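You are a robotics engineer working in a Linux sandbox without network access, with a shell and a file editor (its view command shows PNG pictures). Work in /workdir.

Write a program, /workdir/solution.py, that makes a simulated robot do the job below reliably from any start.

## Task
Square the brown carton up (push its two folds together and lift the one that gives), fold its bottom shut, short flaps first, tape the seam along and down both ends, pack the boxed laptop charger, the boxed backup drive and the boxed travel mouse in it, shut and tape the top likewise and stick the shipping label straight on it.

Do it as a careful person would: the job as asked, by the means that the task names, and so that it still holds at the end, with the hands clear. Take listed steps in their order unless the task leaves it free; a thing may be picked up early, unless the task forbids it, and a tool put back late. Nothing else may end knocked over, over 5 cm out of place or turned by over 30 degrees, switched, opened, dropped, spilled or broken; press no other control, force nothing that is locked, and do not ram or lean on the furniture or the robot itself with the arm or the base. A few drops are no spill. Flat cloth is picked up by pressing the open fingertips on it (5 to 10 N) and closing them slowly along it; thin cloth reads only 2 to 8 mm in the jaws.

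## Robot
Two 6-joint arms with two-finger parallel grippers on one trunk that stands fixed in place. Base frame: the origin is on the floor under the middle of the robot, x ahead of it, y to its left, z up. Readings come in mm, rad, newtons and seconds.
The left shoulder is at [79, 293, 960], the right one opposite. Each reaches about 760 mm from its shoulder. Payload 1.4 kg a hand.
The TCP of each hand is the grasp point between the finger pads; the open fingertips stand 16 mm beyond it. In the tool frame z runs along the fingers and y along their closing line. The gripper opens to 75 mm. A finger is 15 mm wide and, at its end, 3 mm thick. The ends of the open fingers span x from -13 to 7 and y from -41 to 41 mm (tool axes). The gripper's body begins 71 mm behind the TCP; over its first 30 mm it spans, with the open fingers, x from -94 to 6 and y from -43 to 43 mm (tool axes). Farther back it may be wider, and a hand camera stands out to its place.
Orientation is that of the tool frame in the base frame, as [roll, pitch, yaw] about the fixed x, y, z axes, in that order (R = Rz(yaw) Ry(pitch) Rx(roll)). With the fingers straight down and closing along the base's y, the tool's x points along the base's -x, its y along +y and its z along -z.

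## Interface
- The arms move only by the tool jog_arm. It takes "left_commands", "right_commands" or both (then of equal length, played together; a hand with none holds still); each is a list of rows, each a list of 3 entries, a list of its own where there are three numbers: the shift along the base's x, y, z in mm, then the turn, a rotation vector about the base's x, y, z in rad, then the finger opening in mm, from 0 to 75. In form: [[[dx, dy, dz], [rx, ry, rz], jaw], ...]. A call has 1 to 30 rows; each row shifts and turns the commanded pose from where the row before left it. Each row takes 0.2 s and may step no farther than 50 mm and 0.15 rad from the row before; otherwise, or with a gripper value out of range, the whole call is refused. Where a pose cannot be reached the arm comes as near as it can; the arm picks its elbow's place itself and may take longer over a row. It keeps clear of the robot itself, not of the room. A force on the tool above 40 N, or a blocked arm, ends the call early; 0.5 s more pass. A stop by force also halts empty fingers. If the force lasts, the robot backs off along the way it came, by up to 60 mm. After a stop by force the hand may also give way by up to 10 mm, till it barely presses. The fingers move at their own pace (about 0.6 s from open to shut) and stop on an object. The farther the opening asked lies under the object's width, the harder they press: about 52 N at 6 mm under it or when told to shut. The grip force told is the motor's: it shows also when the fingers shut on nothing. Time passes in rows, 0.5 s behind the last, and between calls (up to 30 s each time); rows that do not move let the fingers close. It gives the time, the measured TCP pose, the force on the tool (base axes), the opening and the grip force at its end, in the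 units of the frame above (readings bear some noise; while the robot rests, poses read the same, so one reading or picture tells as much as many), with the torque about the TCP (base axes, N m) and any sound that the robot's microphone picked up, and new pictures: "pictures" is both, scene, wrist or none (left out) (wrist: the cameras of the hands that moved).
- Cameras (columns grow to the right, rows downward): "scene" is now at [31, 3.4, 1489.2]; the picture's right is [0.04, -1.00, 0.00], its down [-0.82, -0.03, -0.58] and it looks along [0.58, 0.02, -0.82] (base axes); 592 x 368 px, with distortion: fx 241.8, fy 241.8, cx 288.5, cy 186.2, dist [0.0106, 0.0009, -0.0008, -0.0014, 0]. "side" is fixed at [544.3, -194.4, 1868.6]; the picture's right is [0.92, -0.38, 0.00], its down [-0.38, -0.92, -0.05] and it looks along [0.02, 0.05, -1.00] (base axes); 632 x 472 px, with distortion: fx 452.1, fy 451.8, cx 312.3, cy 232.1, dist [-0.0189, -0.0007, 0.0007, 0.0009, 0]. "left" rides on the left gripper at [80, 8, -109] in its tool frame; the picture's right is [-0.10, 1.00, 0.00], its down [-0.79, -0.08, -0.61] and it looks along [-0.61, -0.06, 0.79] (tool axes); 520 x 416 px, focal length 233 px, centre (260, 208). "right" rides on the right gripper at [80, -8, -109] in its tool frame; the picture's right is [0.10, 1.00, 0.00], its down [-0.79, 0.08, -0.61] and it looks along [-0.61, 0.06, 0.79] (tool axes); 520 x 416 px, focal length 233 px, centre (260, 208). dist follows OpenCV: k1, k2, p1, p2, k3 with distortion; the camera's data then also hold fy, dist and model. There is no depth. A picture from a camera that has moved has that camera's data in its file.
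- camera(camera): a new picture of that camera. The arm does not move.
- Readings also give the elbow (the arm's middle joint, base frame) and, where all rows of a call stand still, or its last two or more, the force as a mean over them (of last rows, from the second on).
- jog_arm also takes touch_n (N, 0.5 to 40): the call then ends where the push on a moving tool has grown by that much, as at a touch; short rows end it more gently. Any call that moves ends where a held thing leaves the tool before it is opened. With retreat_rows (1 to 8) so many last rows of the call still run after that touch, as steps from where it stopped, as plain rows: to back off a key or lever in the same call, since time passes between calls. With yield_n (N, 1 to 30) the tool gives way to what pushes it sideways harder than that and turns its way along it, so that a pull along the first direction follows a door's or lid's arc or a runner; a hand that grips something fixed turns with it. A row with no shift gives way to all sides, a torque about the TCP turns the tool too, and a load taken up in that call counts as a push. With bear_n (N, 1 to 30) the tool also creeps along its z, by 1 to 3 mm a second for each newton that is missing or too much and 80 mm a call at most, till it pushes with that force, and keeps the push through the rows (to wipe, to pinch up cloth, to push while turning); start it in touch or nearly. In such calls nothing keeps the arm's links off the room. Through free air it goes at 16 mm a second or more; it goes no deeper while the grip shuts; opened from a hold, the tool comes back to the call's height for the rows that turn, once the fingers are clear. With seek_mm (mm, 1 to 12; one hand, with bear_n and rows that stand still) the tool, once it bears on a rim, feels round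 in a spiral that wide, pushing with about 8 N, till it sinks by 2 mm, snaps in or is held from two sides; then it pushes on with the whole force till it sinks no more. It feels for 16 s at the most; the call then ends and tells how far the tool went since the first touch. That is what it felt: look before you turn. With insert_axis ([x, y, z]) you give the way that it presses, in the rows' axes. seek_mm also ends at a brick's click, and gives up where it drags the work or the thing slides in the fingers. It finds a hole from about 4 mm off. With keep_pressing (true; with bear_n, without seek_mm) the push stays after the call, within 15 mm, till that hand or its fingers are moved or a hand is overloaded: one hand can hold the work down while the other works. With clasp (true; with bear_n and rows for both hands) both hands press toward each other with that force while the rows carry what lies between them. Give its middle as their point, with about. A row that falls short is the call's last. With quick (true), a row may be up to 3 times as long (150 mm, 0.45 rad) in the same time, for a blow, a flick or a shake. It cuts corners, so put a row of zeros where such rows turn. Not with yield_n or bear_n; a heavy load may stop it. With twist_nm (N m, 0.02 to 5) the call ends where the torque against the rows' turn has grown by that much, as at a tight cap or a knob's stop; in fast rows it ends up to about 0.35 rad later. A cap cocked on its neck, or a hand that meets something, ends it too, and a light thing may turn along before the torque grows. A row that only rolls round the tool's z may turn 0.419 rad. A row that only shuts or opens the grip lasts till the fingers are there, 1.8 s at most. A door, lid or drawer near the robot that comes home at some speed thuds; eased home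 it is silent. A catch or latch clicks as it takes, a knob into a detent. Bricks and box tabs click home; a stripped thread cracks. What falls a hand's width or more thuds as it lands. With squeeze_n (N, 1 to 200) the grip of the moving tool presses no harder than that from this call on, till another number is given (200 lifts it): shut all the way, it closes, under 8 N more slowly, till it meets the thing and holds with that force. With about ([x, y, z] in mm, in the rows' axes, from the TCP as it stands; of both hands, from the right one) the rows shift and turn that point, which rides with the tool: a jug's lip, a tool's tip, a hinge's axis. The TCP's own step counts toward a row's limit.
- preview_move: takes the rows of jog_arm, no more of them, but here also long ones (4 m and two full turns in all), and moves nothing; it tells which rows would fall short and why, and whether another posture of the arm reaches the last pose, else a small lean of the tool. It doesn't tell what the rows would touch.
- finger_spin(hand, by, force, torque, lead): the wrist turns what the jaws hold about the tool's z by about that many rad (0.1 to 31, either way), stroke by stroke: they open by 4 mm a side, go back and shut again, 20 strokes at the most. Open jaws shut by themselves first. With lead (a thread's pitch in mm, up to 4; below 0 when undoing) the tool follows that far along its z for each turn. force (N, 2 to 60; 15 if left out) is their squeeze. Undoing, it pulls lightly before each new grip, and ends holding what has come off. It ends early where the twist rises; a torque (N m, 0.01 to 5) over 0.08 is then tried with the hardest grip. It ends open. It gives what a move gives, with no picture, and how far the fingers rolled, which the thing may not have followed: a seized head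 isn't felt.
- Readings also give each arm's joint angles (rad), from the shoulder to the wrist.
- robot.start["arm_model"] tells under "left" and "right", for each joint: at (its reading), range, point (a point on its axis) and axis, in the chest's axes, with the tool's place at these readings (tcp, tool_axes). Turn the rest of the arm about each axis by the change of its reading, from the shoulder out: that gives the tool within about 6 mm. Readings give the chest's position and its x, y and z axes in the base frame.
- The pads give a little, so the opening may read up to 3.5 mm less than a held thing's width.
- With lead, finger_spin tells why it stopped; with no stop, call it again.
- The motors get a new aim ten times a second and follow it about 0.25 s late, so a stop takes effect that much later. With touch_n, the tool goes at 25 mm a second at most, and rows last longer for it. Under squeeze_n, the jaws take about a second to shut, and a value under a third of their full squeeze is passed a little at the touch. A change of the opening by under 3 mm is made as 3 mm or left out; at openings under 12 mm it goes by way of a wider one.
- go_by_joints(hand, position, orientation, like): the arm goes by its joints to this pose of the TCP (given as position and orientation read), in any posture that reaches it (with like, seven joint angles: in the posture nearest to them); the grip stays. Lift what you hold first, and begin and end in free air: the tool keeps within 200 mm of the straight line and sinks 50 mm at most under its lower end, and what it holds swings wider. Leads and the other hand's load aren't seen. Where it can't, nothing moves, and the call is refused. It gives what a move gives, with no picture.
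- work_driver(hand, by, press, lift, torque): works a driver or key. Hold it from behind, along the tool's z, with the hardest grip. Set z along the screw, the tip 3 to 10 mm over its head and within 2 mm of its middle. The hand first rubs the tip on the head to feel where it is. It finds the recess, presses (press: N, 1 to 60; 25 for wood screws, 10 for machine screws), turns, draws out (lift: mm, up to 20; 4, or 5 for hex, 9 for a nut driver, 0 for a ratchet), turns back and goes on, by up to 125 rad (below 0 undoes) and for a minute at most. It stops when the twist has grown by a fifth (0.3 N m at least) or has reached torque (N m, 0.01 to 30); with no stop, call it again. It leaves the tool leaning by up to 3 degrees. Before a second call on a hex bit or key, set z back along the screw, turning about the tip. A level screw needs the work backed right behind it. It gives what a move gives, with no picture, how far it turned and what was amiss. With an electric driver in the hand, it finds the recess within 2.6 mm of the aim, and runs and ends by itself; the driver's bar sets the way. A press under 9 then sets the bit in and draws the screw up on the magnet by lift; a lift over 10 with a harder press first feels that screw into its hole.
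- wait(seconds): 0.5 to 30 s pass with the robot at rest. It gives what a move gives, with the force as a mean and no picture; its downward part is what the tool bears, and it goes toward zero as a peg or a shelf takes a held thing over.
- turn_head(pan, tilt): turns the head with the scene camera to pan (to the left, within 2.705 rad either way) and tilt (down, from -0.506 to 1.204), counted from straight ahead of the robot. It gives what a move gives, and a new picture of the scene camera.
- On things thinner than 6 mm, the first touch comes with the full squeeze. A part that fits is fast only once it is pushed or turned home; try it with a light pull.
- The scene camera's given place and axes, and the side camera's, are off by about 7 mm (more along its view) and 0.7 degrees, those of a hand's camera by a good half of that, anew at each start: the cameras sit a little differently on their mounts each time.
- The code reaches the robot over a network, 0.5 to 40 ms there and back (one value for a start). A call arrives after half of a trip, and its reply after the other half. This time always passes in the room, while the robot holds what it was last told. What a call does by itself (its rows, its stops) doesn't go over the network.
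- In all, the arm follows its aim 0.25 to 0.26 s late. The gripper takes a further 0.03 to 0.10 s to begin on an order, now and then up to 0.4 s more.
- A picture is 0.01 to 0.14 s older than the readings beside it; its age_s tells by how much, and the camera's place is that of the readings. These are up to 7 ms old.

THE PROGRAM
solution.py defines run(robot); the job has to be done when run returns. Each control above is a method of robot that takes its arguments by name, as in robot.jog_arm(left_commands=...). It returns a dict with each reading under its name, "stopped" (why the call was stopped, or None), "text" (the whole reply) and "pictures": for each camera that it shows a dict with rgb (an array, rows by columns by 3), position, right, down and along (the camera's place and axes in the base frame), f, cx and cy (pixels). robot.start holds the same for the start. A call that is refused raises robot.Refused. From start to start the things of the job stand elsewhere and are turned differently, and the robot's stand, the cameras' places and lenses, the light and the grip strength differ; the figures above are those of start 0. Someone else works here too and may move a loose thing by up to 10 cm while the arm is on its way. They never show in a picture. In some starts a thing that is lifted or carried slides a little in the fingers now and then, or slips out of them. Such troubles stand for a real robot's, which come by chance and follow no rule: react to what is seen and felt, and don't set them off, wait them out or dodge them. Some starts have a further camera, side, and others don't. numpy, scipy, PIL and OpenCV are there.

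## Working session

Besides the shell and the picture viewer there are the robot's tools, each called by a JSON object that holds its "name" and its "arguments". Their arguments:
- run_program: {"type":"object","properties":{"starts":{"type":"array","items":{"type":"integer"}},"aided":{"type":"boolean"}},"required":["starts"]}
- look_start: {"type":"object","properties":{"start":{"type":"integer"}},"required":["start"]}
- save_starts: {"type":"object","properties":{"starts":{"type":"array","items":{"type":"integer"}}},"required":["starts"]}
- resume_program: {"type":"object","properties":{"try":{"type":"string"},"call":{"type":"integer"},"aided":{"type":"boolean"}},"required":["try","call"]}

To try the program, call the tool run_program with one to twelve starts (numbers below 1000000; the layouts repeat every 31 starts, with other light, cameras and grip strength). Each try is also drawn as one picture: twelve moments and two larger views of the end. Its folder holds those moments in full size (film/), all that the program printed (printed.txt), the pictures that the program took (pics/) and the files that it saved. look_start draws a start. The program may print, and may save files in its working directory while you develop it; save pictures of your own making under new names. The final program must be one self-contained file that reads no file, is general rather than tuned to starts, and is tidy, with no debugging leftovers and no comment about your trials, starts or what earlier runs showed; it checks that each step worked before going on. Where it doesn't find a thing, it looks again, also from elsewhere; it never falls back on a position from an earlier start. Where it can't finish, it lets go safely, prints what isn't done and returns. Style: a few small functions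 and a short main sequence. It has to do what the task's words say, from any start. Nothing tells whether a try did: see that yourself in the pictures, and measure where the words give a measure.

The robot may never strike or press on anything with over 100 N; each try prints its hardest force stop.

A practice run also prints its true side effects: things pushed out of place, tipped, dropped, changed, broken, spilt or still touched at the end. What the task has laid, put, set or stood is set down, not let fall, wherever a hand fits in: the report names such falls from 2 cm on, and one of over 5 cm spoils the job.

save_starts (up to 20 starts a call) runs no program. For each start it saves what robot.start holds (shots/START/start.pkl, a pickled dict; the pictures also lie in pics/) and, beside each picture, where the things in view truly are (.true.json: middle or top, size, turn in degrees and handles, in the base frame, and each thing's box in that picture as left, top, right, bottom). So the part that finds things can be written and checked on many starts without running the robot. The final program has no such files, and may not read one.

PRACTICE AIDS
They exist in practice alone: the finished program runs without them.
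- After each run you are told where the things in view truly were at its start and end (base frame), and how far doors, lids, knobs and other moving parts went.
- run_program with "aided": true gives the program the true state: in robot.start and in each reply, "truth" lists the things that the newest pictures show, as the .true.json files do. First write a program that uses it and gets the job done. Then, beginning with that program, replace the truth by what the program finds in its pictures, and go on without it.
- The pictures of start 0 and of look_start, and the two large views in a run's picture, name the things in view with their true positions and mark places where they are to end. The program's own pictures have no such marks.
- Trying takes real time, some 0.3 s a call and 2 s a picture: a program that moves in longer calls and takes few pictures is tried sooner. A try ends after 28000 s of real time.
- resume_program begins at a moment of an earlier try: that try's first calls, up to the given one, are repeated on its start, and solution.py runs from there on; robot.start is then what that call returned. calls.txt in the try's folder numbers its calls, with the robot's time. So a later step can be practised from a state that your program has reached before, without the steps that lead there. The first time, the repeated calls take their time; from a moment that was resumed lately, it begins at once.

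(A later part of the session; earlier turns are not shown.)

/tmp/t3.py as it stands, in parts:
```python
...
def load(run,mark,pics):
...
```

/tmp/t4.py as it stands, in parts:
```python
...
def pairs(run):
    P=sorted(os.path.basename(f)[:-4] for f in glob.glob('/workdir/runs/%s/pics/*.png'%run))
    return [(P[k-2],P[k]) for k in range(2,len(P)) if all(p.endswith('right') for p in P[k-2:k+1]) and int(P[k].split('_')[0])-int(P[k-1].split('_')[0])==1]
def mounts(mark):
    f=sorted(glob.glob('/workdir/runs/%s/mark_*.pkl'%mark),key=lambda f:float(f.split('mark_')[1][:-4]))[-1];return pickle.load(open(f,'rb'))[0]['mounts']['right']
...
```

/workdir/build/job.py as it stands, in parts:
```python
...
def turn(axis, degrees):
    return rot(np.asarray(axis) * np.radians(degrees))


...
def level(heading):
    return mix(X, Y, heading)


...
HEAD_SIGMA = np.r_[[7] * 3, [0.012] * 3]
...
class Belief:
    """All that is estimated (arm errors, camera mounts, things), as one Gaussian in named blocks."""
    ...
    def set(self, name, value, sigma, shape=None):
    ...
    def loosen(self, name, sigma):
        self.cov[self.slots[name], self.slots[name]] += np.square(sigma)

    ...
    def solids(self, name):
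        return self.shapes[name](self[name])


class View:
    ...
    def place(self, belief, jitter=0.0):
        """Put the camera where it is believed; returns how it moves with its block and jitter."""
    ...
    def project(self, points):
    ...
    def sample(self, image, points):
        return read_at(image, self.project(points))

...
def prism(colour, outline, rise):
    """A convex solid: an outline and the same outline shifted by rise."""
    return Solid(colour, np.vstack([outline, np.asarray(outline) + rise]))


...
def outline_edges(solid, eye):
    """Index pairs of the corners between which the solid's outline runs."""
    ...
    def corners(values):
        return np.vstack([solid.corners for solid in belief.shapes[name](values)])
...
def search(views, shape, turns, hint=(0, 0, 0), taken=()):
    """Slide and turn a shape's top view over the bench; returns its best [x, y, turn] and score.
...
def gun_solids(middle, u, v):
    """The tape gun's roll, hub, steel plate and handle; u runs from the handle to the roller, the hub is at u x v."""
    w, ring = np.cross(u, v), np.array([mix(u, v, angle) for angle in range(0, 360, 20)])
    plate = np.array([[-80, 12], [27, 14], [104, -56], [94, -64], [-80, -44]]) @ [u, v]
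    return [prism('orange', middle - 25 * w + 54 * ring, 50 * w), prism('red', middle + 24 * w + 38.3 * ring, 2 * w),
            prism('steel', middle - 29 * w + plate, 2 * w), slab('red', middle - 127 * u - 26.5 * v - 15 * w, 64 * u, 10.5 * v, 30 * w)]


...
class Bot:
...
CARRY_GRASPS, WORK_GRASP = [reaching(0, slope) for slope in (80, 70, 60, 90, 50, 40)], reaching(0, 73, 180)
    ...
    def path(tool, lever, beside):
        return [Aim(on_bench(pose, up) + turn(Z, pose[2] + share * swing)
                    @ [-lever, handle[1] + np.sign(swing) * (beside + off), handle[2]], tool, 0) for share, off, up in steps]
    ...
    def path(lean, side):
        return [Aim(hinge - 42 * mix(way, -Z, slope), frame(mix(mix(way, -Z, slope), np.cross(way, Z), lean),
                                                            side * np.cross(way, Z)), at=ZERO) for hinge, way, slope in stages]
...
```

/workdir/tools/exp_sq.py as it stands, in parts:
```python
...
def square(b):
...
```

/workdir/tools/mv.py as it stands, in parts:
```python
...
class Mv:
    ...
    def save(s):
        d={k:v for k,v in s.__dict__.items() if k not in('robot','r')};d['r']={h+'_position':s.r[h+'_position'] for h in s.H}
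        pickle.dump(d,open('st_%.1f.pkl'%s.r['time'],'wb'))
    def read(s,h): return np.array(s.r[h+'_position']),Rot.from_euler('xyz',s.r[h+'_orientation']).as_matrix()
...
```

```bash
cd /workdir && cat /tmp/t3.py; ls runs/165_start75/ runs/165_start87 | head -40; sed -n 150,342p src/20_sight.py
```

```text
import sys; sys.path.insert(0,'/workdir/tools')
from kit import *
import json
from PIL import Image
def load(run,mark,pics):
    f=sorted(glob.glob('/workdir/runs/%s/mark_*.pkl'%mark),key=lambda f:float(f.split('mark_')[1][:-4]))[-1];d,n,T,pos=pickle.load(open(f,'rb'))
    B=d['belief'];views=[]
    for p in pics:
        c=p.split('_')[1]
        j=json.load(open('/workdir/runs/%s/pics/%s.json'%(run,p)));j['rgb']=np.array(Image.open('/workdir/runs/%s/pics/%s.png'%(run,p)).convert('RGB'))
        if c=='scene': v=View(c,j)
        else:
            eye,axes=camera_pose(j);m=d['mounts'][c];tool=axes@m[1].T;q=inverse(c,eye-tool@m[0],tool)[0];v=View(c,j,q,m)
        v.place(B);v.classify(d['bench_colours'][c]);v.raw=j['rgb'];views.append(v)
    return B,views
def draw(B,views,names,scale=2,box=None):
    out=[]
    for v in views:
        v.place(B);im=cv2.resize(v.raw,None,fx=scale,fy=scale,interpolation=cv2.INTER_CUBIC)
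        for name in names:
            for s in B.solids(name):
                for i,k in outline_edges(s,v.eye):
                    P=np.linspace(s.corners[i],s.corners[k],20);P=P[(P-v.eye)@v.axes[:,2]>30]
                    if len(P)>1: cv2.polylines(im,[(scale*(v.project(P)+.5)-.5).round().astype(np.int32)],False,(0,255,255))
        c=(scale*v.project(on_bench(B[names[0]],20))).astype(int);x0=int(np.clip(c[0]-330,0,im.shape[1]-660));y0=int(np.clip(c[1]-200,0,im.shape[0]-400));out.append(im[y0:y0+400,x0:x0+660])
    Image.fromarray(np.hstack(out)).save('/tmp/o.png')
if __name__=='__main__':
    B,views=load('137_start52','136_start52',['877_scene','880_right','884_right'])
    def flipped(pose):
        origin,u,v=placed(pose);ring=np.array([mix(u,v,a) for a in range(0,360,20)])
        return [prism('orange',origin+4*Z+54*ring,50*Z),slab('red',origin-127*u+26.5*v+14*Z,64*u,10.5*v,30*Z)]
    for vs in (views[:1],views[:2],views):
        print(search(vs,gun_shape,range(-180,180,6)),search(vs,flipped,range(-180,180,6)))
    p,s=search(views[:2],flipped,range(-180,180,6));B.set('gun',p,[10,10,6],flipped)
    print(refine(B,views,(14,9,6,4),['mat','gun']),B['gun'])
    draw(B,views,['gun'])
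runs/165_start75/:
calls.txt
film
film.png
log.txt
mark_132.7.pkl
mark_311.8.pkl
mark_358.7.pkl
mark_453.4.pkl
mark_538.8.pkl
pics
printed.txt
solution.py

runs/165_start87:
calls.txt
film
film.png
log.txt
mark_1086.0.pkl
mark_1183.3.pkl
mark_1268.7.pkl
mark_133.2.pkl
mark_1546.1.pkl
mark_1667.3.pkl
mark_1699.7.pkl
mark_353.0.pkl
mark_399.5.pkl
mark_493.1.pkl
mark_573.3.pkl
mark_724.6.pkl
mark_787.0.pkl
mark_829.5.pkl
pics
printed.txt
solution.py
                                            -half_a - half_b, half_a - half_b]), rise)


def faces(solid):
    """Outward normals and offsets of a solid's sides, then of its two ends."""
    first, second = np.split(solid.corners, 2)
    along = np.roll(first, -1, 0) - first
    normals = np.vstack([np.cross(along, second - first), [np.cross(along[0], along[1])] * 2])
    on_face = np.vstack([first, first[:1], second[:1]])
    normals *= (np.sign((normals * (on_face - solid.corners.mean(0))).sum(1))
                / np.linalg.norm(normals, axis=1))[:, None]
    return normals, (normals * on_face).sum(1)


def ray_depth(solid, eye, rays):
    """How far rays from the eye go before they meet the solid (inf where they miss it)."""
    normals, offsets = faces(solid)
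    rate = rays @ normals.T + 1e-12
    depth = (offsets - normals @ eye) / rate
    enter, leave = np.where(rate < 0, depth, 0).max(1), np.where(rate > 0, depth, np.inf).min(1)
    return np.where(enter < leave, enter, np.inf)


def outline_edges(solid, eye):
    """Index pairs of the corners between which the solid's outline runs."""
    normals, offsets = faces(solid)
    seen = normals @ eye > offsets
    n = len(seen) - 2
    return [pair for k in range(n) for pair, other in (
        ((k, (k + 1) % n), n), ((n + k, n + (k + 1) % n), n + 1), ((k, n + k), (k - 1) % n))
        if seen[k] != seen[other]]


def outline_points(view, solids, others):
    """Points on the visible outline: solid index, corner weights, outward direction, edge number."""
    corners = np.vstack([solid.corners for solid in solids])
    rows, first = [], 0
    for index, solid in enumerate(solids):
        for i, j in outline_edges(solid, view.eye):
            a, b = solid.corners[i], solid.corners[j]
            count = int(np.linalg.norm(b - a) / 7 + 0.5)
            if count:
                out = unit(np.cross(a - view.eye, b - view.eye))
                out *= np.sign(out @ (a - solid.corners.mean(0)))
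                rows += [(index, first + i, first + j, (k + 0.5) / count, *out) for k in range(count)]
        first += len(solid.corners)
    rows = np.array(rows)
    index, i, j = rows[:, :3].astype(int).T
    weights = np.eye(first)[i] * (1 - rows[:, 3:4]) + np.eye(first)[j] * rows[:, 3:4]
    rays = weights @ corners - view.eye
    pixels = view.project(weights @ corners)
    keep = (rays @ view.axes[:, 2] > 40) & (pixels > 4).all(1)
    keep &= (pixels < np.array(view.rgb.shape[1::-1]) - 5).all(1)
    rays += rows[:, 4:] * (rays @ view.axes[:, 2:]) * 3 / view.focal[0]
    colours = np.array([solid.colour for solid in solids])[index]
    for solid in solids + others:
        depth = ray_depth(solid, view.eye, rays)
        keep &= (depth > 0.995) & (np.isinf(depth) | (colours != solid.colour))
    return colours[keep], weights[keep], rows[keep, 4:], (i * first + j)[keep]


Match = namedtuple('Match', 'name weights pixels normals trust expected')


def match_outline(view, belief, name, reach):
    """Search across the thing's expected outline, up to reach pixels, for its colour's border."""
    solids = belief.solids(name)
    others = [solid for other in belief.shapes if other != name for solid in belief.solids(other)]
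    colours, weights, outward, edge = outline_points(view, solids, others)
    if not len(edge):
        return Match(name, weights, np.zeros((0, 2)), np.zeros((0, 2)), np.zeros(0), 0)
    pixels = view.project(weights @ np.vstack([solid.corners for solid in solids]))
    normals = outward @ view.axes[:, :2]
    normals /= np.linalg.norm(normals, axis=1)[:, None]
    steps = np.arange(-reach - 3, reach + 3.1, 0.5)
    lines = pixels[:, None] + steps[:, None] * normals[:, None]
    rgb = read_at(view.rgb, lines)
    slope = np.linalg.norm(rgb[:, 7:-5] - rgb[:, 5:-7], axis=2)
    score = np.zeros_like(slope)
    for colour in set(colours):
        border = read_at(view.masks[colour], lines)[:, :-12] * read_at(view.beside(colour), lines)[:, 12:]
        score[colours == colour] = (border * slope)[colours == colour]
    row, peak = np.arange(len(edge)), score.argmax(1).clip(1, score.shape[1] - 2)
    before, top, after = (slope[row, peak + k] for k in (-1, 0, 1))
    found = (score[row, peak] > 5) & (top >= before) & (top >= after)
    shift = steps[peak + 6] + 0.25 * (before - after) / np.minimum(before - 2 * top + after, -1e-3)
    crowd = np.bincount(edge, found)[edge]
    return Match(name, weights[found], (pixels + shift[:, None] * normals)[found], normals[found],
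                 1 / (0.3 + 0.12 * crowd[found]), len(edge))


def corner_slopes(belief, name):
    """A thing's corners and their derivatives by its parameters."""
    def corners(values):
        return np.vstack([solid.corners for solid in belief.shapes[name](values)])
    here = corners(belief[name])
    return here, np.dstack([(corners(belief[name] + step) - here) / 1e-3
                            for step in 1e-3 * np.eye(len(belief[name]))])


def misfit(view, belief, key, matches, shapes):
    """The matched points' distances from the outlines (pixels), and their Jacobian."""
    by_block, by_jitter = view.place(belief, belief[key])
    errors, jacobians = [], []
    for match in matches:
        corners, slopes = shapes[match.name]
        points = match.weights @ corners
        local = (points - view.eye) @ view.axes
        across = match.normals * view.focal / local[:, 2:]
        by_point = np.c_[across, -(across * local[:, :2]).sum(1) / local[:, 2]] @ view.axes.T
        by_camera = np.c_[-by_point, np.cross(by_point, points - view.eye)]
        jacobian = np.zeros((len(points), len(belief.mean)))
        jacobian[:, belief.slots[view.camera]] = by_camera @ by_block
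        jacobian[:, belief.slots[key]] = by_camera @ by_jitter
        jacobian[:, belief.slots[match.name]] = np.einsum(
            'nk,nkp->np', by_point, np.tensordot(match.weights, slopes, 1))
        errors.append(((view.project(points) - match.pixels) * match.normals).sum(1))
        jacobians.append(jacobian)
    return np.hstack(errors), np.vstack(jacobians)


def refine(belief, views, reaches, names=None, rough=False):
    """Fit the belief to the views; returns for each thing the share of its outline that fits."""
    names = names or list(belief.shapes)
    for key in range(len(views)):
        belief.set(key, 0, JITTER)
    prior, prior_info = belief.mean.copy(), np.linalg.inv(belief.cov)
    for reach in reaches:
        matches = []
        for key, view in enumerate(views):
            view.place(belief, belief[key])
            matches.append([match_outline(view, belief, name, reach) for name in names])
        for _ in range(3):
            shapes = {name: corner_slopes(belief, name) for name in names}
            info, pull, fits = prior_info.copy(), prior_info @ (belief.mean - prior), []
            for key, view in enumerate(views):
                errors, jacobian = misfit(view, belief, key, matches[key], shapes)
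                weight = np.hstack([m.trust for m in matches[key]]) / (1 + (errors / (reach / 4)) ** 2)
                weight /= max(1, reach / 4) ** 2
                info += jacobian.T @ (jacobian * weight[:, None])
                pull += jacobian.T @ (errors * weight)
                fits += np.split(abs(errors) < 1.5, np.cumsum([len(m.trust) for m in matches[key]])[:-1])
            belief.mean -= np.linalg.solve(info, pull)
    if not rough:
        belief.cov = np.linalg.inv(info)
    for key in range(len(views)):
        belief.drop(key)
    good = np.reshape([fit.sum() for fit in fits], (len(views), -1)).sum(0)
    expected = np.array([[m.expected for m in row] for row in matches]).sum(0)
    return dict(zip(names, good / (expected + 3)))


def top_view(views, colours, heights):
    """For each place on the bench, the share of the pictures that show these colours over it at both heights."""
    grids = [bench_grid(height - BENCH, 5) for height in heights]
    votes, voters = 0, 0.3
    for view in views:
        rays, mask = grids[1] - view.eye, np.max([view.masks[colour] for colour in colours], 0)
        good = (rays @ view.axes[:, 2] > 50) & (-rays[..., 2] > 0.35 * np.linalg.norm(rays, axis=2))
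        good = good * np.min([view.sample(view.masks['open'], grid) for grid in grids], 0)
        votes = votes + good * np.min([view.sample(mask, grid) for grid in grids], 0)
        voters = voters + good
    return (votes / voters).astype(np.float32)


def parts_of(solids):
    """The corners of a thing's parts: of its solids that share a colour and a level."""
    return [(colour, np.vstack([solid.corners for solid in group])) for (colour, _), group in
            groupby(solids, lambda solid: (solid.colour, solid.corners[:, 2].mean() // 20))]


def search(views, shape, turns, hint=(0, 0, 0), taken=()):
    """Slide and turn a shape's top view over the bench; returns its best [x, y, turn] and score.

    Poses near the hint are favoured, and those near the places that are taken left out.
    """
    parts, best, places = parts_of(shape(ZERO)), (None, -np.inf), bench_grid(0, 5)[..., :2]
    vacant = np.prod([np.linalg.norm(places - place[:2], axis=2) > radius for place, radius in taken], 0)
    maps = [top_view(views, [colour for colour, _ in parts[k:]], np.percentile(corners[:, 2], [25, 75]))
            for k, (_, corners) in enumerate(parts)]
    half = int(max(np.hypot(*corners[:, :2].T).max() for _, corners in parts) / 5) + 6
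    for angle in turns:
        score = vacant
        for seen, (_, corners) in zip(maps, parts_of(shape([0, 0, angle]))):
            hull = cv2.convexHull(np.round((corners[:, 1::-1] / 5 + half) * 8).astype(np.int32))
            stamp = cv2.fillConvexPoly(np.zeros((2 * half + 1,) * 2, np.float32), hull, 1.0, shift=3)
            rim = cv2.dilate(stamp, np.ones((7, 7))) - stamp
            match = cv2.filter2D(seen, -1, (stamp - rim) / stamp.sum(), borderType=cv2.BORDER_CONSTANT)
            score = score * np.maximum(match, 0) ** (1 / len(parts))
        score += 0.12 * (np.linalg.norm(places - hint[:2], axis=2) < 12) * (abs(wrap(angle - hint[2], 180)) < 9)
        if score.max() > best[1]:
            best = np.r_[places.reshape(-1, 2)[score.argmax()], angle], score.max()
    return best
```

```bash
cd /workdir && cat > /tmp/t5.py <<'EOF'
import sys; sys.path.insert(0,'/tmp')
from t3 import *
import kit
from t4 import pairs, mounts
R=kit._refine
def views_of(run,pair):
    B,views=load(run,run,pair);m=mounts(run)
    for v in views: v.joints=None;v.told=[WORK_GRASP@p for p in m]
    return views
def overlay(v,seat):
    v.place(seat);im=cv2.resize(v.raw,None,fx=2,fy=2,interpolation=cv2.INTER_CUBIC)
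    for so in seat.solids('gun'):
        for i,k in outline_edges(so,v.eye):
            P=np.linspace(so.corners[i],so.corners[k],20);P=P[(P-v.eye)@v.axes[:,2]>30]
            if len(P)>1: cv2.polylines(im,[(2*v.project(P)+.5).round().astype(np.int32)],False,(0,255,255))
    return im
def fit(run,pair):
    seat=Belief();seat.set('right',0,HEAD_SIGMA);seat.set('gun',0,[2,.3],job.held_shape);ims=[];out=[]
    for v,sl in zip(views_of(run,pair),([10,8],[4,3])):
        s=R(seat,[v],(30,20,12,7,4,4))['gun'];out.append((round(s,2),seat['gun'].round(1)));ims.append(overlay(v,seat));seat.loosen('gun',sl)
    print(run,pair,out)
    return ims
if __name__=='__main__':
    rows=[]
    for run,k in (('165_start75',0),('165_start87',1)):
        P=pairs(run);print(P)
        rows.append(np.hstack([i[:520,100:800] for i in fit(run,P[k])]))
    Image.fromarray(np.vstack(rows)).save('/tmp/o.png')
EOF
python3 /tmp/t5.py
```

```text
[]Traceback (most recent call last):
  File "/tmp/t5.py", line 27, in <module>
    rows.append(np.hstack([i[:520,100:800] for i in fit(run,P[k])]))
                                                            ~^^^
IndexError: list index out of range
```

```bash
cd /workdir && ls runs/165_start75/pics | tr '\n' ' ' | cut -c1-1800; echo; ls runs/165_start87/pics | wc -l; grep -n "camera" runs/165_start75/calls.txt | sed -n 45,70p | cut -c1-100
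```

```text
000_left.json 000_left.png 000_right.json 000_right.png 000_scene.json 000_scene.png 000_side.json 000_side.png 003_scene.json 003_scene.png 007_left.json 007_left.png 011_left.json 011_left.png 014_left.json 014_left.png 018_left.json 018_left.png 022_left.json 022_left.png 026_left.json 026_left.png 030_left.json 030_left.png 034_left.json 034_left.png 038_left.json 038_left.png 044_right.json 044_right.png 048_right.json 048_right.png 052_right.json 052_right.png 056_right.json 056_right.png 060_right.json 060_right.png 064_right.json 064_right.png 068_right.json 068_right.png 072_right.json 072_right.png 076_right.json 076_right.png 078_side.json 078_side.png 083_scene.json 083_scene.png 084_right.json 084_right.png 101_scene.json 101_scene.png 102_right.json 102_right.png 108_right.json 108_right.png 111_scene.json 111_scene.png 115_scene.json 115_scene.png 116_right.json 116_right.png 121_right.json 121_right.png 125_scene.json 125_scene.png 129_scene.json 129_scene.png 130_right.json 130_right.png 135_right.json 135_right.png 139_scene.json 139_scene.png 143_scene.json 143_scene.png 144_left.json 144_left.png 169_right.json 169_right.png 171_side.json 171_side.png 174_side.json 174_side.png 179_side.json 179_side.png 183_side.json 183_side.png 187_scene.json 187_scene.png 191_left.json 191_left.png 192_right.json 192_right.png 193_side.json 193_side.png 211_scene.json 211_scene.png 215_left.json 215_left.png 216_right.json 216_right.png 217_side.json 217_side.png 222_scene.json 222_scene.png 223_left.json 223_left.png 224_right.json 224_right.png 229_side.json 229_side.png 231_side.json 231_side.png 233_scene.json 233_scene.png 234_left.json 234_left.png 237_scene.json 237_scene.png 238_left.json 238_left.png 239_right.json 239_right.png 245_side.json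 245_side.pn

452
164:164 310.7 s camera
180:180 348.6 s camera
184:184 356.8 s camera
185:185 356.9 s camera
186:186 357.6 s camera
191:191 365.1 s camera
192:192 365.1 s camera
193:193 365.2 s camera
198:198 373.6 s camera
200:200 374.5 s camera
202:202 375.9 s camera
203:203 375.9 s camera
206:206 381.6 s camera
207:207 381.6 s camera
208:208 381.7 s camera
214:214 390.2 s camera
221:221 406.6 s camera
223:223 408.0 s camera
226:226 412.7 s camera
227:227 412.7 s camera
228:228 412.8 s camera
235:235 425.0 s camera
236:236 425.1 s camera
237:237 425.1 s camera
243:243 433.0 s camera
248:248 441.8 s camera
```

```bash
cd /workdir && python3 - <<'EOF'
import re
s=open('/tmp/t5.py').read()
s=s.replace("from t4 import pairs, mounts","""from t4 import mounts
def pairs(run):
    P=sorted((os.path.basename(f)[:-4] for f in glob.glob('/workdir/runs/%s/pics/*.png'%run)),key=lambda p:int(p.split('_')[0]))
    P=[p for p in P if not p.endswith('side')]
    out=[]
    for k in range(3,len(P)):
        if all(p.endswith('right') for p in P[k-2:k+1]) and P[k-3].endswith('scene'):
            a,b=(np.array(json.load(open('/workdir/runs/%s/pics/%s.json'%(run,p)))['position']) for p in P[k-1:k+1])
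            if a[2]<930 and a[1]<-550 and b[1]>-480: out.append((P[k-1],P[k]))
    return out""")
open('/tmp/t5.py','w').write(s)
EOF
python3 /tmp/t5.py
```

```text
[('359_right', '363_right'), ('435_right', '439_right'), ('489_right', '493_right'), ('542_right', '546_right')]
165_start75 ('359_right', '363_right') [(np.float64(0.46), array([0.4, 0.1])), (np.float64(0.62), array([ 3.2, -4. ]))]
[('388_right', '392_right'), ('823_right', '827_right'), ('901_right', '905_right')]
165_start87 ('823_right', '827_right') [(np.float64(0.39), array([ 0.3, -0.1])), (np.float64(0.41), array([0.2, 6.5]))]
```

View /tmp/o.png

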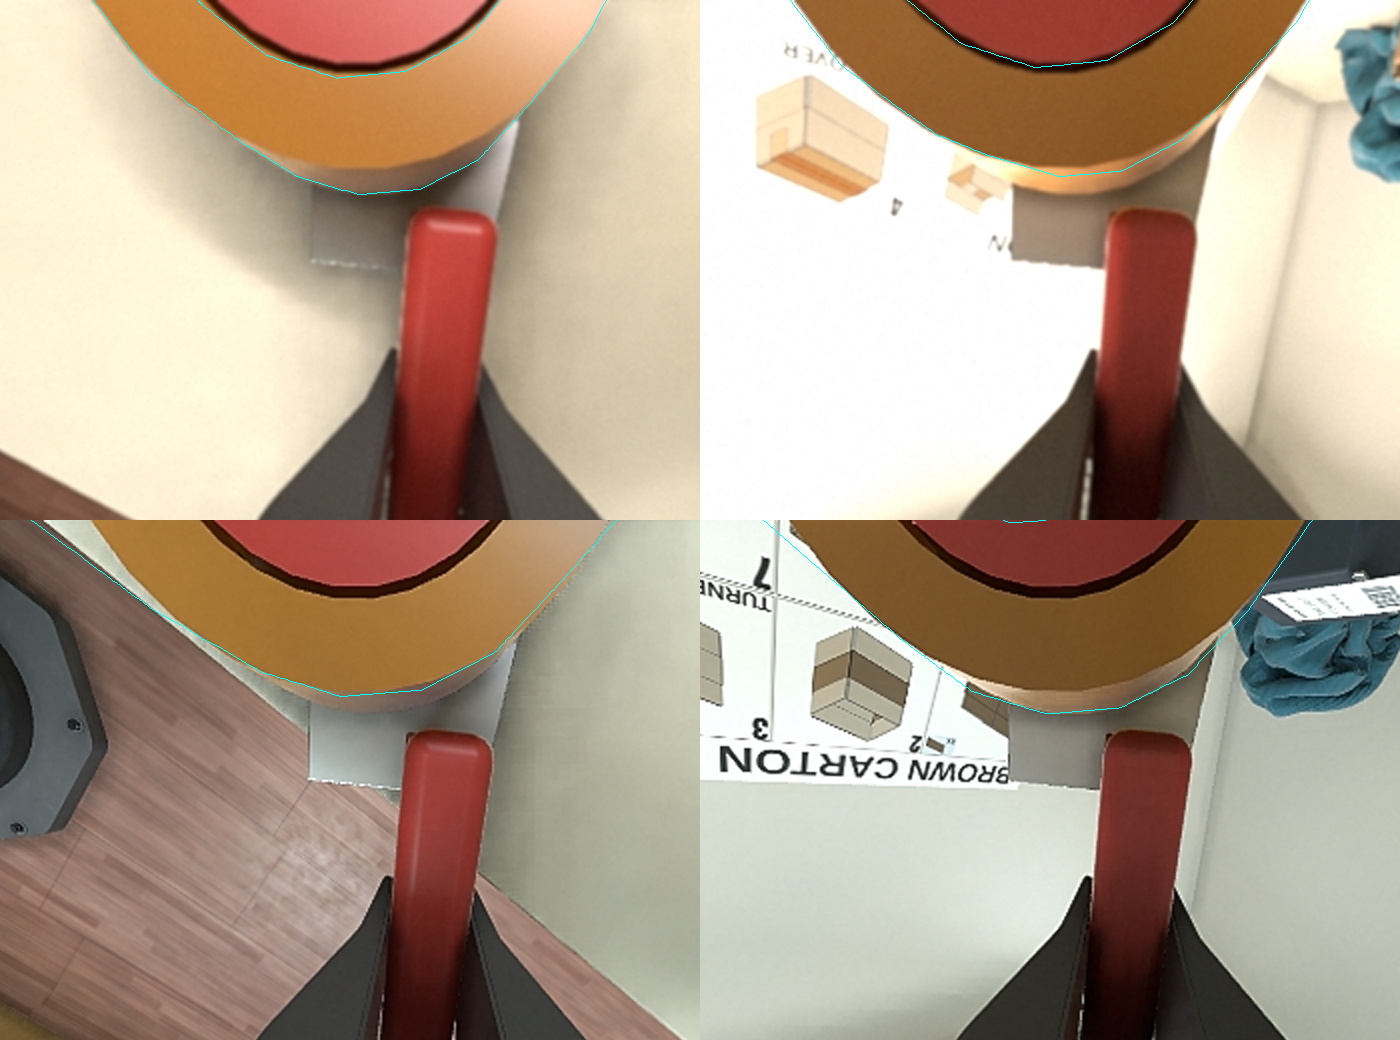

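```bash
cd /workdir && sed -n 1,150p src/20_sight.py | grep -v "^$" | head -130; grep -n "HEAD_SIGMA\|JITTER\|ARM_SIGMA" src/10_base.py src/20_sight.py | head
```

```text
# ---------------------------------------------------------------- estimating from pictures
Solid = namedtuple('Solid', 'colour corners')
ARM_SIGMA = np.r_[[0.009] * 3, [0.035] * 3, 8, 4, 3, [4] * 3, [0.006] * 3]
HEAD_SIGMA = np.r_[[7] * 3, [0.012] * 3]
JITTER = np.r_[[0.0022] * 3, [0.0042] * 3]
class Belief:
    """All that is estimated (arm errors, camera mounts, things), as one Gaussian in named blocks."""
    def __init__(self):
        self.mean, self.cov, self.slots, self.shapes = np.zeros(0), np.zeros((0, 0)), {}, {}
    def __getitem__(self, name):
        return self.mean[self.slots[name]]
    def set(self, name, value, sigma, shape=None):
        self.drop(name)
        self.slots[name] = len(self.mean) + np.arange(len(sigma))
        self.mean = np.r_[self.mean, np.broadcast_to(value, len(sigma))]
        self.cov = np.pad(self.cov, (0, len(sigma)))
        self.loosen(name, sigma)
        if shape:
            self.shapes[name] = shape
    def loosen(self, name, sigma):
        self.cov[self.slots[name], self.slots[name]] += np.square(sigma)
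    def drop(self, name):
        self.shapes.pop(name, None)
        gone = self.slots.pop(name, None)
        if gone is not None:
            self.mean = np.delete(self.mean, gone)
            self.cov = np.delete(np.delete(self.cov, gone, 0), gone, 1)
            self.slots = {k: v - len(gone) * (v[0] > gone[0]) for k, v in self.slots.items()}
    def solids(self, name):
        return self.shapes[name](self[name])
class View:
    """A picture, its colour classes, and where its camera is believed to be."""
    def __init__(self, camera, picture, joints=None, mount=None):
        self.camera, self.joints, self.mount = camera, joints, mount
        self.rgb = cv2.GaussianBlur(np.asarray(picture['rgb'], np.float32), (0, 0), 0.8)
        self.focal = np.array([picture['f'], picture.get('fy', picture['f'])])
        self.centre = np.array([picture['cx'], picture['cy']])
        self.dist = picture.get('dist', np.zeros(5))
        self.told = camera_pose(picture)
        self.eye, self.axes = self.told
        self.masks, self.unhidden = {}, np.ones(self.rgb.shape[:2], bool)
    def place(self, belief, jitter=0.0):
        """Put the camera where it is believed; returns how it moves with its block and jitter."""
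        block = belief[self.camera]
        if self.joints is None:
            self.eye, self.axes = self.told[0] + block[:3], rot(block[3:]) @ self.told[1]
            return np.eye(6), np.zeros((6, 6))
        points, tool, axes = true_arm(self.camera, self.joints + jitter, block)
        self.eye = points[-1] + tool @ (self.mount[0] + block[9:12])
        self.axes = tool @ rot(block[12:]) @ self.mount[1]
        by_joint = np.vstack([np.cross(axes, self.eye - points[:6]).T, axes.T])
        return np.hstack([by_joint, np.eye(6, 3), np.kron(np.eye(2), tool)]), by_joint
    def project(self, points):
        local = (points - self.eye) @ self.axes
        xy = local[..., :2] / np.maximum(local[..., 2:], 1.0)
        k1, k2, p1, p2, k3 = self.dist
        r2 = np.minimum(np.square(xy).sum(-1, keepdims=True), 4)
        skew = np.array([p2, p1])
        xy = xy * (1 + r2 * (k1 + r2 * (k2 + r2 * k3)) + 2 * (xy @ skew)[..., None]) + r2 * skew
        return self.centre + self.focal * xy
    def sample(self, image, points):
        return read_at(image, self.project(points))
    def hide(self, centres, radii):
        """Leave out what some balls cover."""
        covered, depths = np.zeros(self.unhidden.shape, np.uint8), (centres - self.eye) @ self.axes[:, 2]
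        for pixel, radius, depth in zip(self.project(centres), radii, depths):
            if depth > radius + 20:
                cv2.circle(covered, tuple(pixel.round().astype(int).tolist()), int(self.focal[0] * radius / depth + 2), 1, -1)
        self.unhidden &= covered == 0
    def bench_colour(self):
        ground = self.sample(self.rgb, bench_grid(0, 10)[25:60, 25:125]).reshape(-1, 3)
        ground = ground[ground.min(1) > 40]
        low, high = np.percentile(ground.min(1), [75, 92])
        return np.median(ground[(ground.min(1) >= low) & (ground.min(1) <= high)], 0)
    def classify(self, bench_colour):
        """Sort the pixels by their colour relative to that of the bench top."""
        logs = np.log((self.rgb + 4) / (bench_colour + 4))
        red, blue, light = logs[..., 0] - logs[..., 1], logs[..., 2] - logs[..., 1], logs.mean(2)
        off_mat, off_roll = np.hypot(red + 0.385, blue + 0.07), red - 0.13 + 0.53 * blue
        masks = dict(
            mat=(off_mat < 0.08) & (light > -1.4),
            bench=(abs(red) < 0.09) & (abs(blue) < 0.12) & (light > -0.6),
            card=(np.hypot(red - 0.17, blue + 0.21) < 0.08) & (light > -1.8),
            blue=(blue > 0.2) & (red < -0.09),
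            green=(red < -0.14) & (abs(blue - 0.39 * red - 0.07) < 0.09) & (off_mat > 0.06),
            orange=(red > 0.15) & (blue < -0.6 * red) & (off_roll > np.interp(blue, [-0.34, -0.3, 0], [-0.15, 0.02, -0.13]))
            & ((red > 0.25) | (blue > -0.33)),
            red=(red > 0.55) & (blue > -0.25),
            dark=(light < -0.8) & (abs(red + 0.03) < 0.15) & (blue > -0.11) & (blue < 0.21),
            steel=(abs(red) < 0.1) & (blue > np.interp(light, [-0.7, -0.4], [-0.08, 0.035])),
            white=(light > -0.3) & (abs(red + 0.07) < 0.09) & (blue > 0.045))
        masks['orange'] |= (red > 0.09) & (light > -0.03) & (blue > -0.25) & (blue < 0.06)
        for colour in ('blue', 'green', 'orange'):
            masks[colour] = binary_fill_holes(masks[colour])
        masks['open'] = self.unhidden
        if self.joints is not None:
            blobs = cv2.connectedComponents(masks['dark'].astype(np.uint8))[1]
            hand = (blobs == np.bincount(blobs[-60:].ravel(), masks['dark'][-60:].ravel()).argmax())
            masks['open'] = self.unhidden & (cv2.dilate(hand.astype(np.uint8), np.ones((5, 5))) == 0)
        self.masks = {name: (mask & masks['open']).astype(np.float32) for name, mask in masks.items()}
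    def beside(self, colour):
        """What may lie next to the outline of a solid of this colour."""
        if colour in ('mat', 'white'):
            return self.masks['bench' if colour == 'mat' else 'dark']
        return self.masks['open'] * (1 - self.masks[colour]) * (1 - self.masks['dark'])
def camera_pose(picture):
    u, _, vt = np.linalg.svd(np.column_stack([picture[k] for k in ('right', 'down', 'along')]))
    return np.array(picture['position'], float), u @ vt
def read_at(image, pixels):
    return cv2.remap(image, pixels.astype(np.float32), None, cv2.INTER_LINEAR)
def bench_grid(height, step):
    x, y = np.meshgrid(np.arange(100, 850, step), np.arange(-850, 550, step), indexing='ij')
    return np.dstack([x, y, np.full(x.shape, BENCH + height)])
def prism(colour, outline, rise):
    """A convex solid: an outline and the same outline shifted by rise."""
    return Solid(colour, np.vstack([outline, np.asarray(outline) + rise]))
def slab(colour, middle, half_a, half_b, rise):
    return prism(colour, middle + np.array([half_a + half_b, half_b - half_a,
                                            -half_a - half_b, half_a - half_b]), rise)
src/20_sight.py:6:ARM_SIGMA = np.r_[[0.009] * 3, [0.035] * 3, 8, 4, 3, [4] * 3, [0.006] * 3]
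src/20_sight.py:7:HEAD_SIGMA = np.r_[[7] * 3, [0.012] * 3]
src/20_sight.py:8:JITTER = np.r_[[0.0022] * 3, [0.0042] * 3]
src/20_sight.py:275:        belief.set(key, 0, JITTER)
```

```bash
cd /workdir && cat > /tmp/mk.py <<'EOF'
import sys; sys.path.insert(0,'/tmp')
from t5 import *
import re
D=[]
for f in sorted(glob.glob('/workdir/runs/16[35]_start*/log.txt')):
    run=f.split('/')[-2];L=open(f).read().split('\n');T=[]
    for i,l in enumerate(L):
        if 'bring_gun' in l and '# seat' in L[i+1]:
            m=re.search(r'seat (\S+) \[\s*(\S+)\s+(\S+)\s*\] (\S+)',L[i+1]);T.append([float(x) if x!='None' else np.nan for x in m.groups()])
    P=pairs(run)
    if len(P)!=len(T): print(run,len(P),len(T)); continue
    for p,t in zip(P,T):
        D.append((run,p,t,views_of(run,p)))
pickle.dump(D,open('/tmp/seats.pkl','wb'));print(len(D))
EOF
python3 /tmp/mk.py
```

```text
42
```

```bash
cd /workdir && cat > /tmp/ev.py <<'EOF'
import sys; sys.path.insert(0,'/tmp')
from t5 import *
D=pickle.load(open('/tmp/seats.pkl','rb'))
def shape(parts):
    def f(slip):
        axes=turn(Y,slip[1]);middle=slip[0]*X-axes@HANDLE;u,v,w=axes.T
        S=gun_solids(middle,u,v);ring=np.array([mix(u,v,a) for a in range(0,360,20)])
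        d=dict(R=S[0],H=S[1],P=S[2],G=S[3],T=prism('orange',middle+24*w+54*ring,w),h=prism('red',middle+25.5*w+38.3*ring,.5*w))
        return [d[k] for k in parts]
    return f
def ev(parts,sig=HEAD_SIGMA,reach=(30,20,12,7,4,4),show=False):
    E=[]
    for run,p,t,views in D:
        seat=Belief();seat.set('right',0,sig);seat.set('gun',0,[2,.3],shape(parts))
        for v,sl in zip(views,([10,8],[4,3])):
            s=R(seat,[v],reach)['gun'];seat.loosen('gun',sl)
        E.append((seat['gun'][1]-(t[3]-91),seat['gun'][0],s,t[0]))
    E=np.array(E);ok=E[:,3]>.15
    print(parts,'rms %.2f'%np.sqrt(np.mean(E[ok,0]**2)),'worst',np.sort(abs(E[ok,0]))[-5:].round(1),'minfit',np.sort(E[ok,2])[:3].round(2),'bad',E[~ok,2].round(2),flush=True)
    return E
if __name__=='__main__':
    for parts in ('RH','TH','Th','THG','RHG','THGP'): ev(parts)
EOF
python3 /tmp/ev.py
```

```text
RH rms 1.79 worst [2.2 4.  4.2 5.  6.5] minfit [0.3 0.3 0.3] bad [0.  0.1]
TH rms 3.52 worst [ 6.9  6.9  7.3 10.3 10.5] minfit [0.1 0.1 0.1] bad [0.  0.1]
Th rms 1.50 worst [2.  2.2 2.3 4.2 5.4] minfit [0.3 0.3 0.3] bad [0.  0.1]
THG rms 2.33 worst [3.8 3.8 4.1 4.4 6.1] minfit [0.2 0.2 0.2] bad [0.2 0.1]
RHG rms 1.74 worst [2.4 2.7 3.8 4.7 4.9] minfit [0.2 0.2 0.2] bad [0.2 0.2]
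THGP rms 2.34 worst [3.3 3.4 4.4 4.8 5.7] minfit [0.2 0.2 0.2] bad [0.1 0.1]
```

```bash
cd /workdir && cat > /tmp/ev2.py <<'EOF'
import sys,time; sys.path.insert(0,'/tmp')
from t5 import *
D=pickle.load(open('/tmp/seats.pkl','rb'))
def edges(view,eps,blur=0):
    logs=np.log(view.rgb+10)
    dy,dx=np.gradient(logs,axis=(0,1))
    J=np.dstack([(dx*dx-dy*dy).sum(2),(2*dx*dy).sum(2)])
    J=J/(np.linalg.norm(J,axis=2,keepdims=True)+eps)*view.masks['open'][...,None]
    return cv2.GaussianBlur(J,(0,0),blur) if blur else J
def grid(us,vs,w): return np.array([(u,v,w) for u in us for v in vs],float)
def marks(parts,r1=57):
    ring=np.array([r*level(a)+25.5*Z for r in np.arange(34,r1,.7) for a in range(120,271,4)])
    d=dict(r=ring,p=grid(np.arange(-86,-74,.8),range(-14,12,2),-27),h=grid(np.arange(-68,-58,.7),range(-35,-17,2),13))
    return np.vstack([d[k] for k in parts])-HANDLE
def match(views,P,eps=1e-3,blur=0,keep=600):
    for v in views: v.eye,v.axes=v.told
    A=views[0].sample(edges(views[0],eps,blur),P[None])[0];B=edges(views[1],eps,blur)
    k=np.argsort(-np.linalg.norm(A,axis=1))[:keep];A,P=A[k],P[k]
    slides,pivots=np.arange(-15,15.1,.25),np.arange(-15,15.1,.5)
    S=np.array([(views[1].sample(B,P@turn(Y,p).T+slides[:,None,None]*X)*A).sum((1,2)) for p in pivots])/np.square(A).sum()
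    i,j=np.unravel_index(S.argmax(),S.shape)
    return slides[j],pivots[i],S.max(),S[abs(pivots-pivots[i])>3].max()
def ev(parts,show=False,r1=57,**kw):
    P=marks(parts,r1);E=np.array([(*match(v,P,**kw),t[3]-91,t[0],t[1]) for run,p,t,v in D]);ok=E[:,5]>.15;err=E[:,1]-E[:,4]
    print(parts,r1,kw,'bias %.2f sd %.2f'%(err[ok].mean(),err[ok].std()),'worst',np.sort(abs(err[ok]))[-5:].round(1),'minfit',np.sort(E[ok,2])[:3].round(2).tolist(),'bad',E[~ok,2].round(2).tolist(),flush=True)
    if show:
        for d,e in zip(D,E): print(d[0],e.round(2).tolist())
if __name__=='__main__':
    t=time.time();ev('r');print(time.time()-t)
    ev('rph');ev('rph',eps=3e-4);ev('rph',eps=4e-3);ev('rph',keep=1500);ev('rph',r1=60,keep=1000)
EOF
python3 /tmp/ev2.py
```

```text
r 57 {} bias -0.21 sd 1.06 worst [1.5 1.5 2.  2.  3. ] minfit [0.57, 0.57, 0.59] bad [0.08, 0.11]
15.187820434570312
rph 57 {} bias -0.50 sd 1.21 worst [2.  2.  2.5 3.5 4.5] minfit [0.54, 0.55, 0.57] bad [0.16, 0.13]
rph 57 {'eps': 0.0003} bias -0.55 sd 1.44 worst [2.  3.  4.  4.5 5. ] minfit [0.43, 0.44, 0.48] bad [0.16, 0.13]
rph 57 {'eps': 0.004} bias -0.53 sd 1.01 worst [2.  2.  2.  2.5 3. ] minfit [0.67, 0.68, 0.72] bad [0.17, 0.13]
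rph 57 {'keep': 1500} bias -0.44 sd 1.07 worst [2.  2.  2.  2.5 3.5] minfit [0.51, 0.52, 0.54] bad [0.16, 0.13]
rph 60 {'keep': 1000} bias -0.45 sd 1.04 worst [2.  2.  2.  2.5 3.5] minfit [0.49, 0.51, 0.53] bad [0.16, 0.13]
```

```bash
cd /workdir && cat > /tmp/ev3.py <<'EOF'
from ev2 import *
ev('r',eps=4e-3,keep=9999,r1=58);ev('r',eps=1e-2,keep=9999,r1=58);ev('rp',eps=4e-3,keep=9999,r1=58);ev('rh',eps=4e-3,keep=9999,r1=58);ev('rph',eps=1e-2,keep=9999,r1=58);ev('r',eps=4e-3,keep=600,r1=60,show=True)
EOF
cd /tmp && python3 ev3.py
```

```text
r 58 {'eps': 0.004, 'keep': 9999} bias -0.29 sd 1.02 worst [2. 2. 2. 2. 2.] minfit [0.74, 0.75, 0.76] bad [0.09, 0.11]
r 58 {'eps': 0.01, 'keep': 9999} bias -0.29 sd 1.00 worst [1.5 2.  2.  2.  2. ] minfit [0.84, 0.84, 0.85] bad [0.08, 0.1]
rp 58 {'eps': 0.004, 'keep': 9999} bias -0.40 sd 0.99 worst [2.  2.  2.  2.  2.5] minfit [0.72, 0.72, 0.72] bad [0.17, 0.17]
rh 58 {'eps': 0.004, 'keep': 9999} bias -0.30 sd 0.99 worst [1.5 1.5 2.  2.  2. ] minfit [0.65, 0.71, 0.73] bad [0.1, 0.08]
rph 58 {'eps': 0.01, 'keep': 9999} bias -0.39 sd 0.96 worst [1.5 2.  2.  2.  2.5] minfit [0.74, 0.75, 0.77] bad [0.17, 0.13]
r 60 {'eps': 0.004, 'keep': 600} bias -0.30 sd 1.04 worst [2. 2. 2. 2. 2.] minfit [0.71, 0.74, 0.75] bad [0.08, 0.12]
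163_start68 [0.25, -0.5, 0.88, 0.8, 0.0, 0.66, -0.4]
163_start70 [0.25, -0.5, 0.89, 0.78, 1.0, 0.5, -0.5]
163_start70 [0.25, -0.5, 0.87, 0.72, 1.0, 0.31, -1.3]
163_start75 [0.0, 1.0, 0.9, 0.8, 1.0, 0.39, 2.6]
163_start77 [0.5, 2.0, 0.74, 0.69, 4.0, 0.31, -0.2]
163_start78 [0.0, 0.0, 0.91, 0.8, -1.0, 0.63, -0.0]
163_start78 [0.0, 0.0, 0.91, 0.77, -1.0, 0.49, -0.2]
163_start79 [0.0, 0.0, 0.97, 0.84, -1.0, 0.72, -0.3]
163_start79 [0.0, 0.0, 0.91, 0.78, 0.0, 0.49, -0.3]
163_start80 [0.0, 0.0, 0.89, 0.75, 1.0, 0.53, -0.8]
163_start80 [0.25, -0.5, 0.85, 0.77, 1.0, 0.52, -1.9]
163_start81 [-0.25, 1.5, 0.95, 0.82, 0.0, 0.34, -0.9]
163_start83 [0.0, 3.5, 0.92, 0.78, 3.0, 0.54, -0.2]
163_start83 [-12.0, -14.5, 0.08, 0.07, 1.0, 0.0, -0.0]
163_start83 [0.0, 0.0, 0.87, 0.76, 0.0, 0.37, -0.4]
163_start85 [0.5, 2.0, 0.89, 0.76, 4.0, 0.4, -0.5]
163_start85 [0.25, 2.0, 0.83, 0.74, 4.0, 0.46, -0.8]
163_start85 [0.0, 0.0, 0.85, 0.74, 2.0, 0.33, -0.7]
165_start75 [0.0, 1.0, 0.91, 0.78, 1.0, 0.62, 3.2]
165_start75 [0.0, 1.0, 0.92, 0.77, 1.0, 0.31, 0.6]
165_start75 [0.0, 0.5, 0.9, 0.75, 1.0, 0.26, 0.6]
165_start75 [-0.25, 1.5, 0.91, 0.81, 2.0, 0.36, -0.2]
165_start77 [0.25, -0.5, 0.85, 0.72, 0.0, 0.46, -0.7]
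165_start77 [0.25, -0.5, 0.83, 0.7, 0.0, 0.48, -0.4]
165_start81 [0.0, 0.0, 0.97, 0.86, 0.0, 0.46, -0.4]
165_start81 [-0.25, 1.0, 0.98, 0.84, 0.0, 0.4, -0.3]
165_start86 [0.0, 0.0, 0.95, 0.79, 1.0, 0.42, -1.0]
165_start86 [-2.75, 2.5, 0.12, 0.09, -8.0, 0.05, -3.5]
165_start86 [0.0, 0.0, 0.93, 0.79, 1.0, 0.57, -0.3]
165_start87 [0.0, 0.5, 0.88, 0.74, -1.0, 0.4, 0.4]
165_start87 [0.0, 0.0, 0.78, 0.68, 0.0, 0.41, 0.2]
165_start87 [-0.25, 0.5, 0.84, 0.73, 0.0, 0.42, -1.1]
165_start88 [0.0, 0.0, 0.89, 0.76, 1.0, 0.43, -0.6]
165_start88 [0.25, -0.5, 0.88, 0.75, 1.0, 0.33, 0.1]
165_start89 [0.25, -0.5, 0.91, 0.79, 0.0, 0.47, 0.0]
165_start89 [0.25, -0.5, 0.92, 0.79, 0.0, 0.5, 0.8]
165_start90 [0.25, -0.5, 0.87, 0.77, 1.0, 0.63, -2.9]
165_start90 [0.0, 0.0, 0.92, 0.81, 0.0, 0.55, -0.5]
165_start91 [1.0, 10.0, 0.71, 0.61, 9.0, 0.37, 1.1]
165_start91 [0.25, 6.0, 0.79, 0.66, 4.0, 0.46, 0.4]
165_start92 [1.75, 3.0, 0.75, 0.6, 3.0, 0.48, 2.0]
165_start92 [0.0, 0.0, 0.91, 0.71, 0.0, 0.44, -0.1]
```

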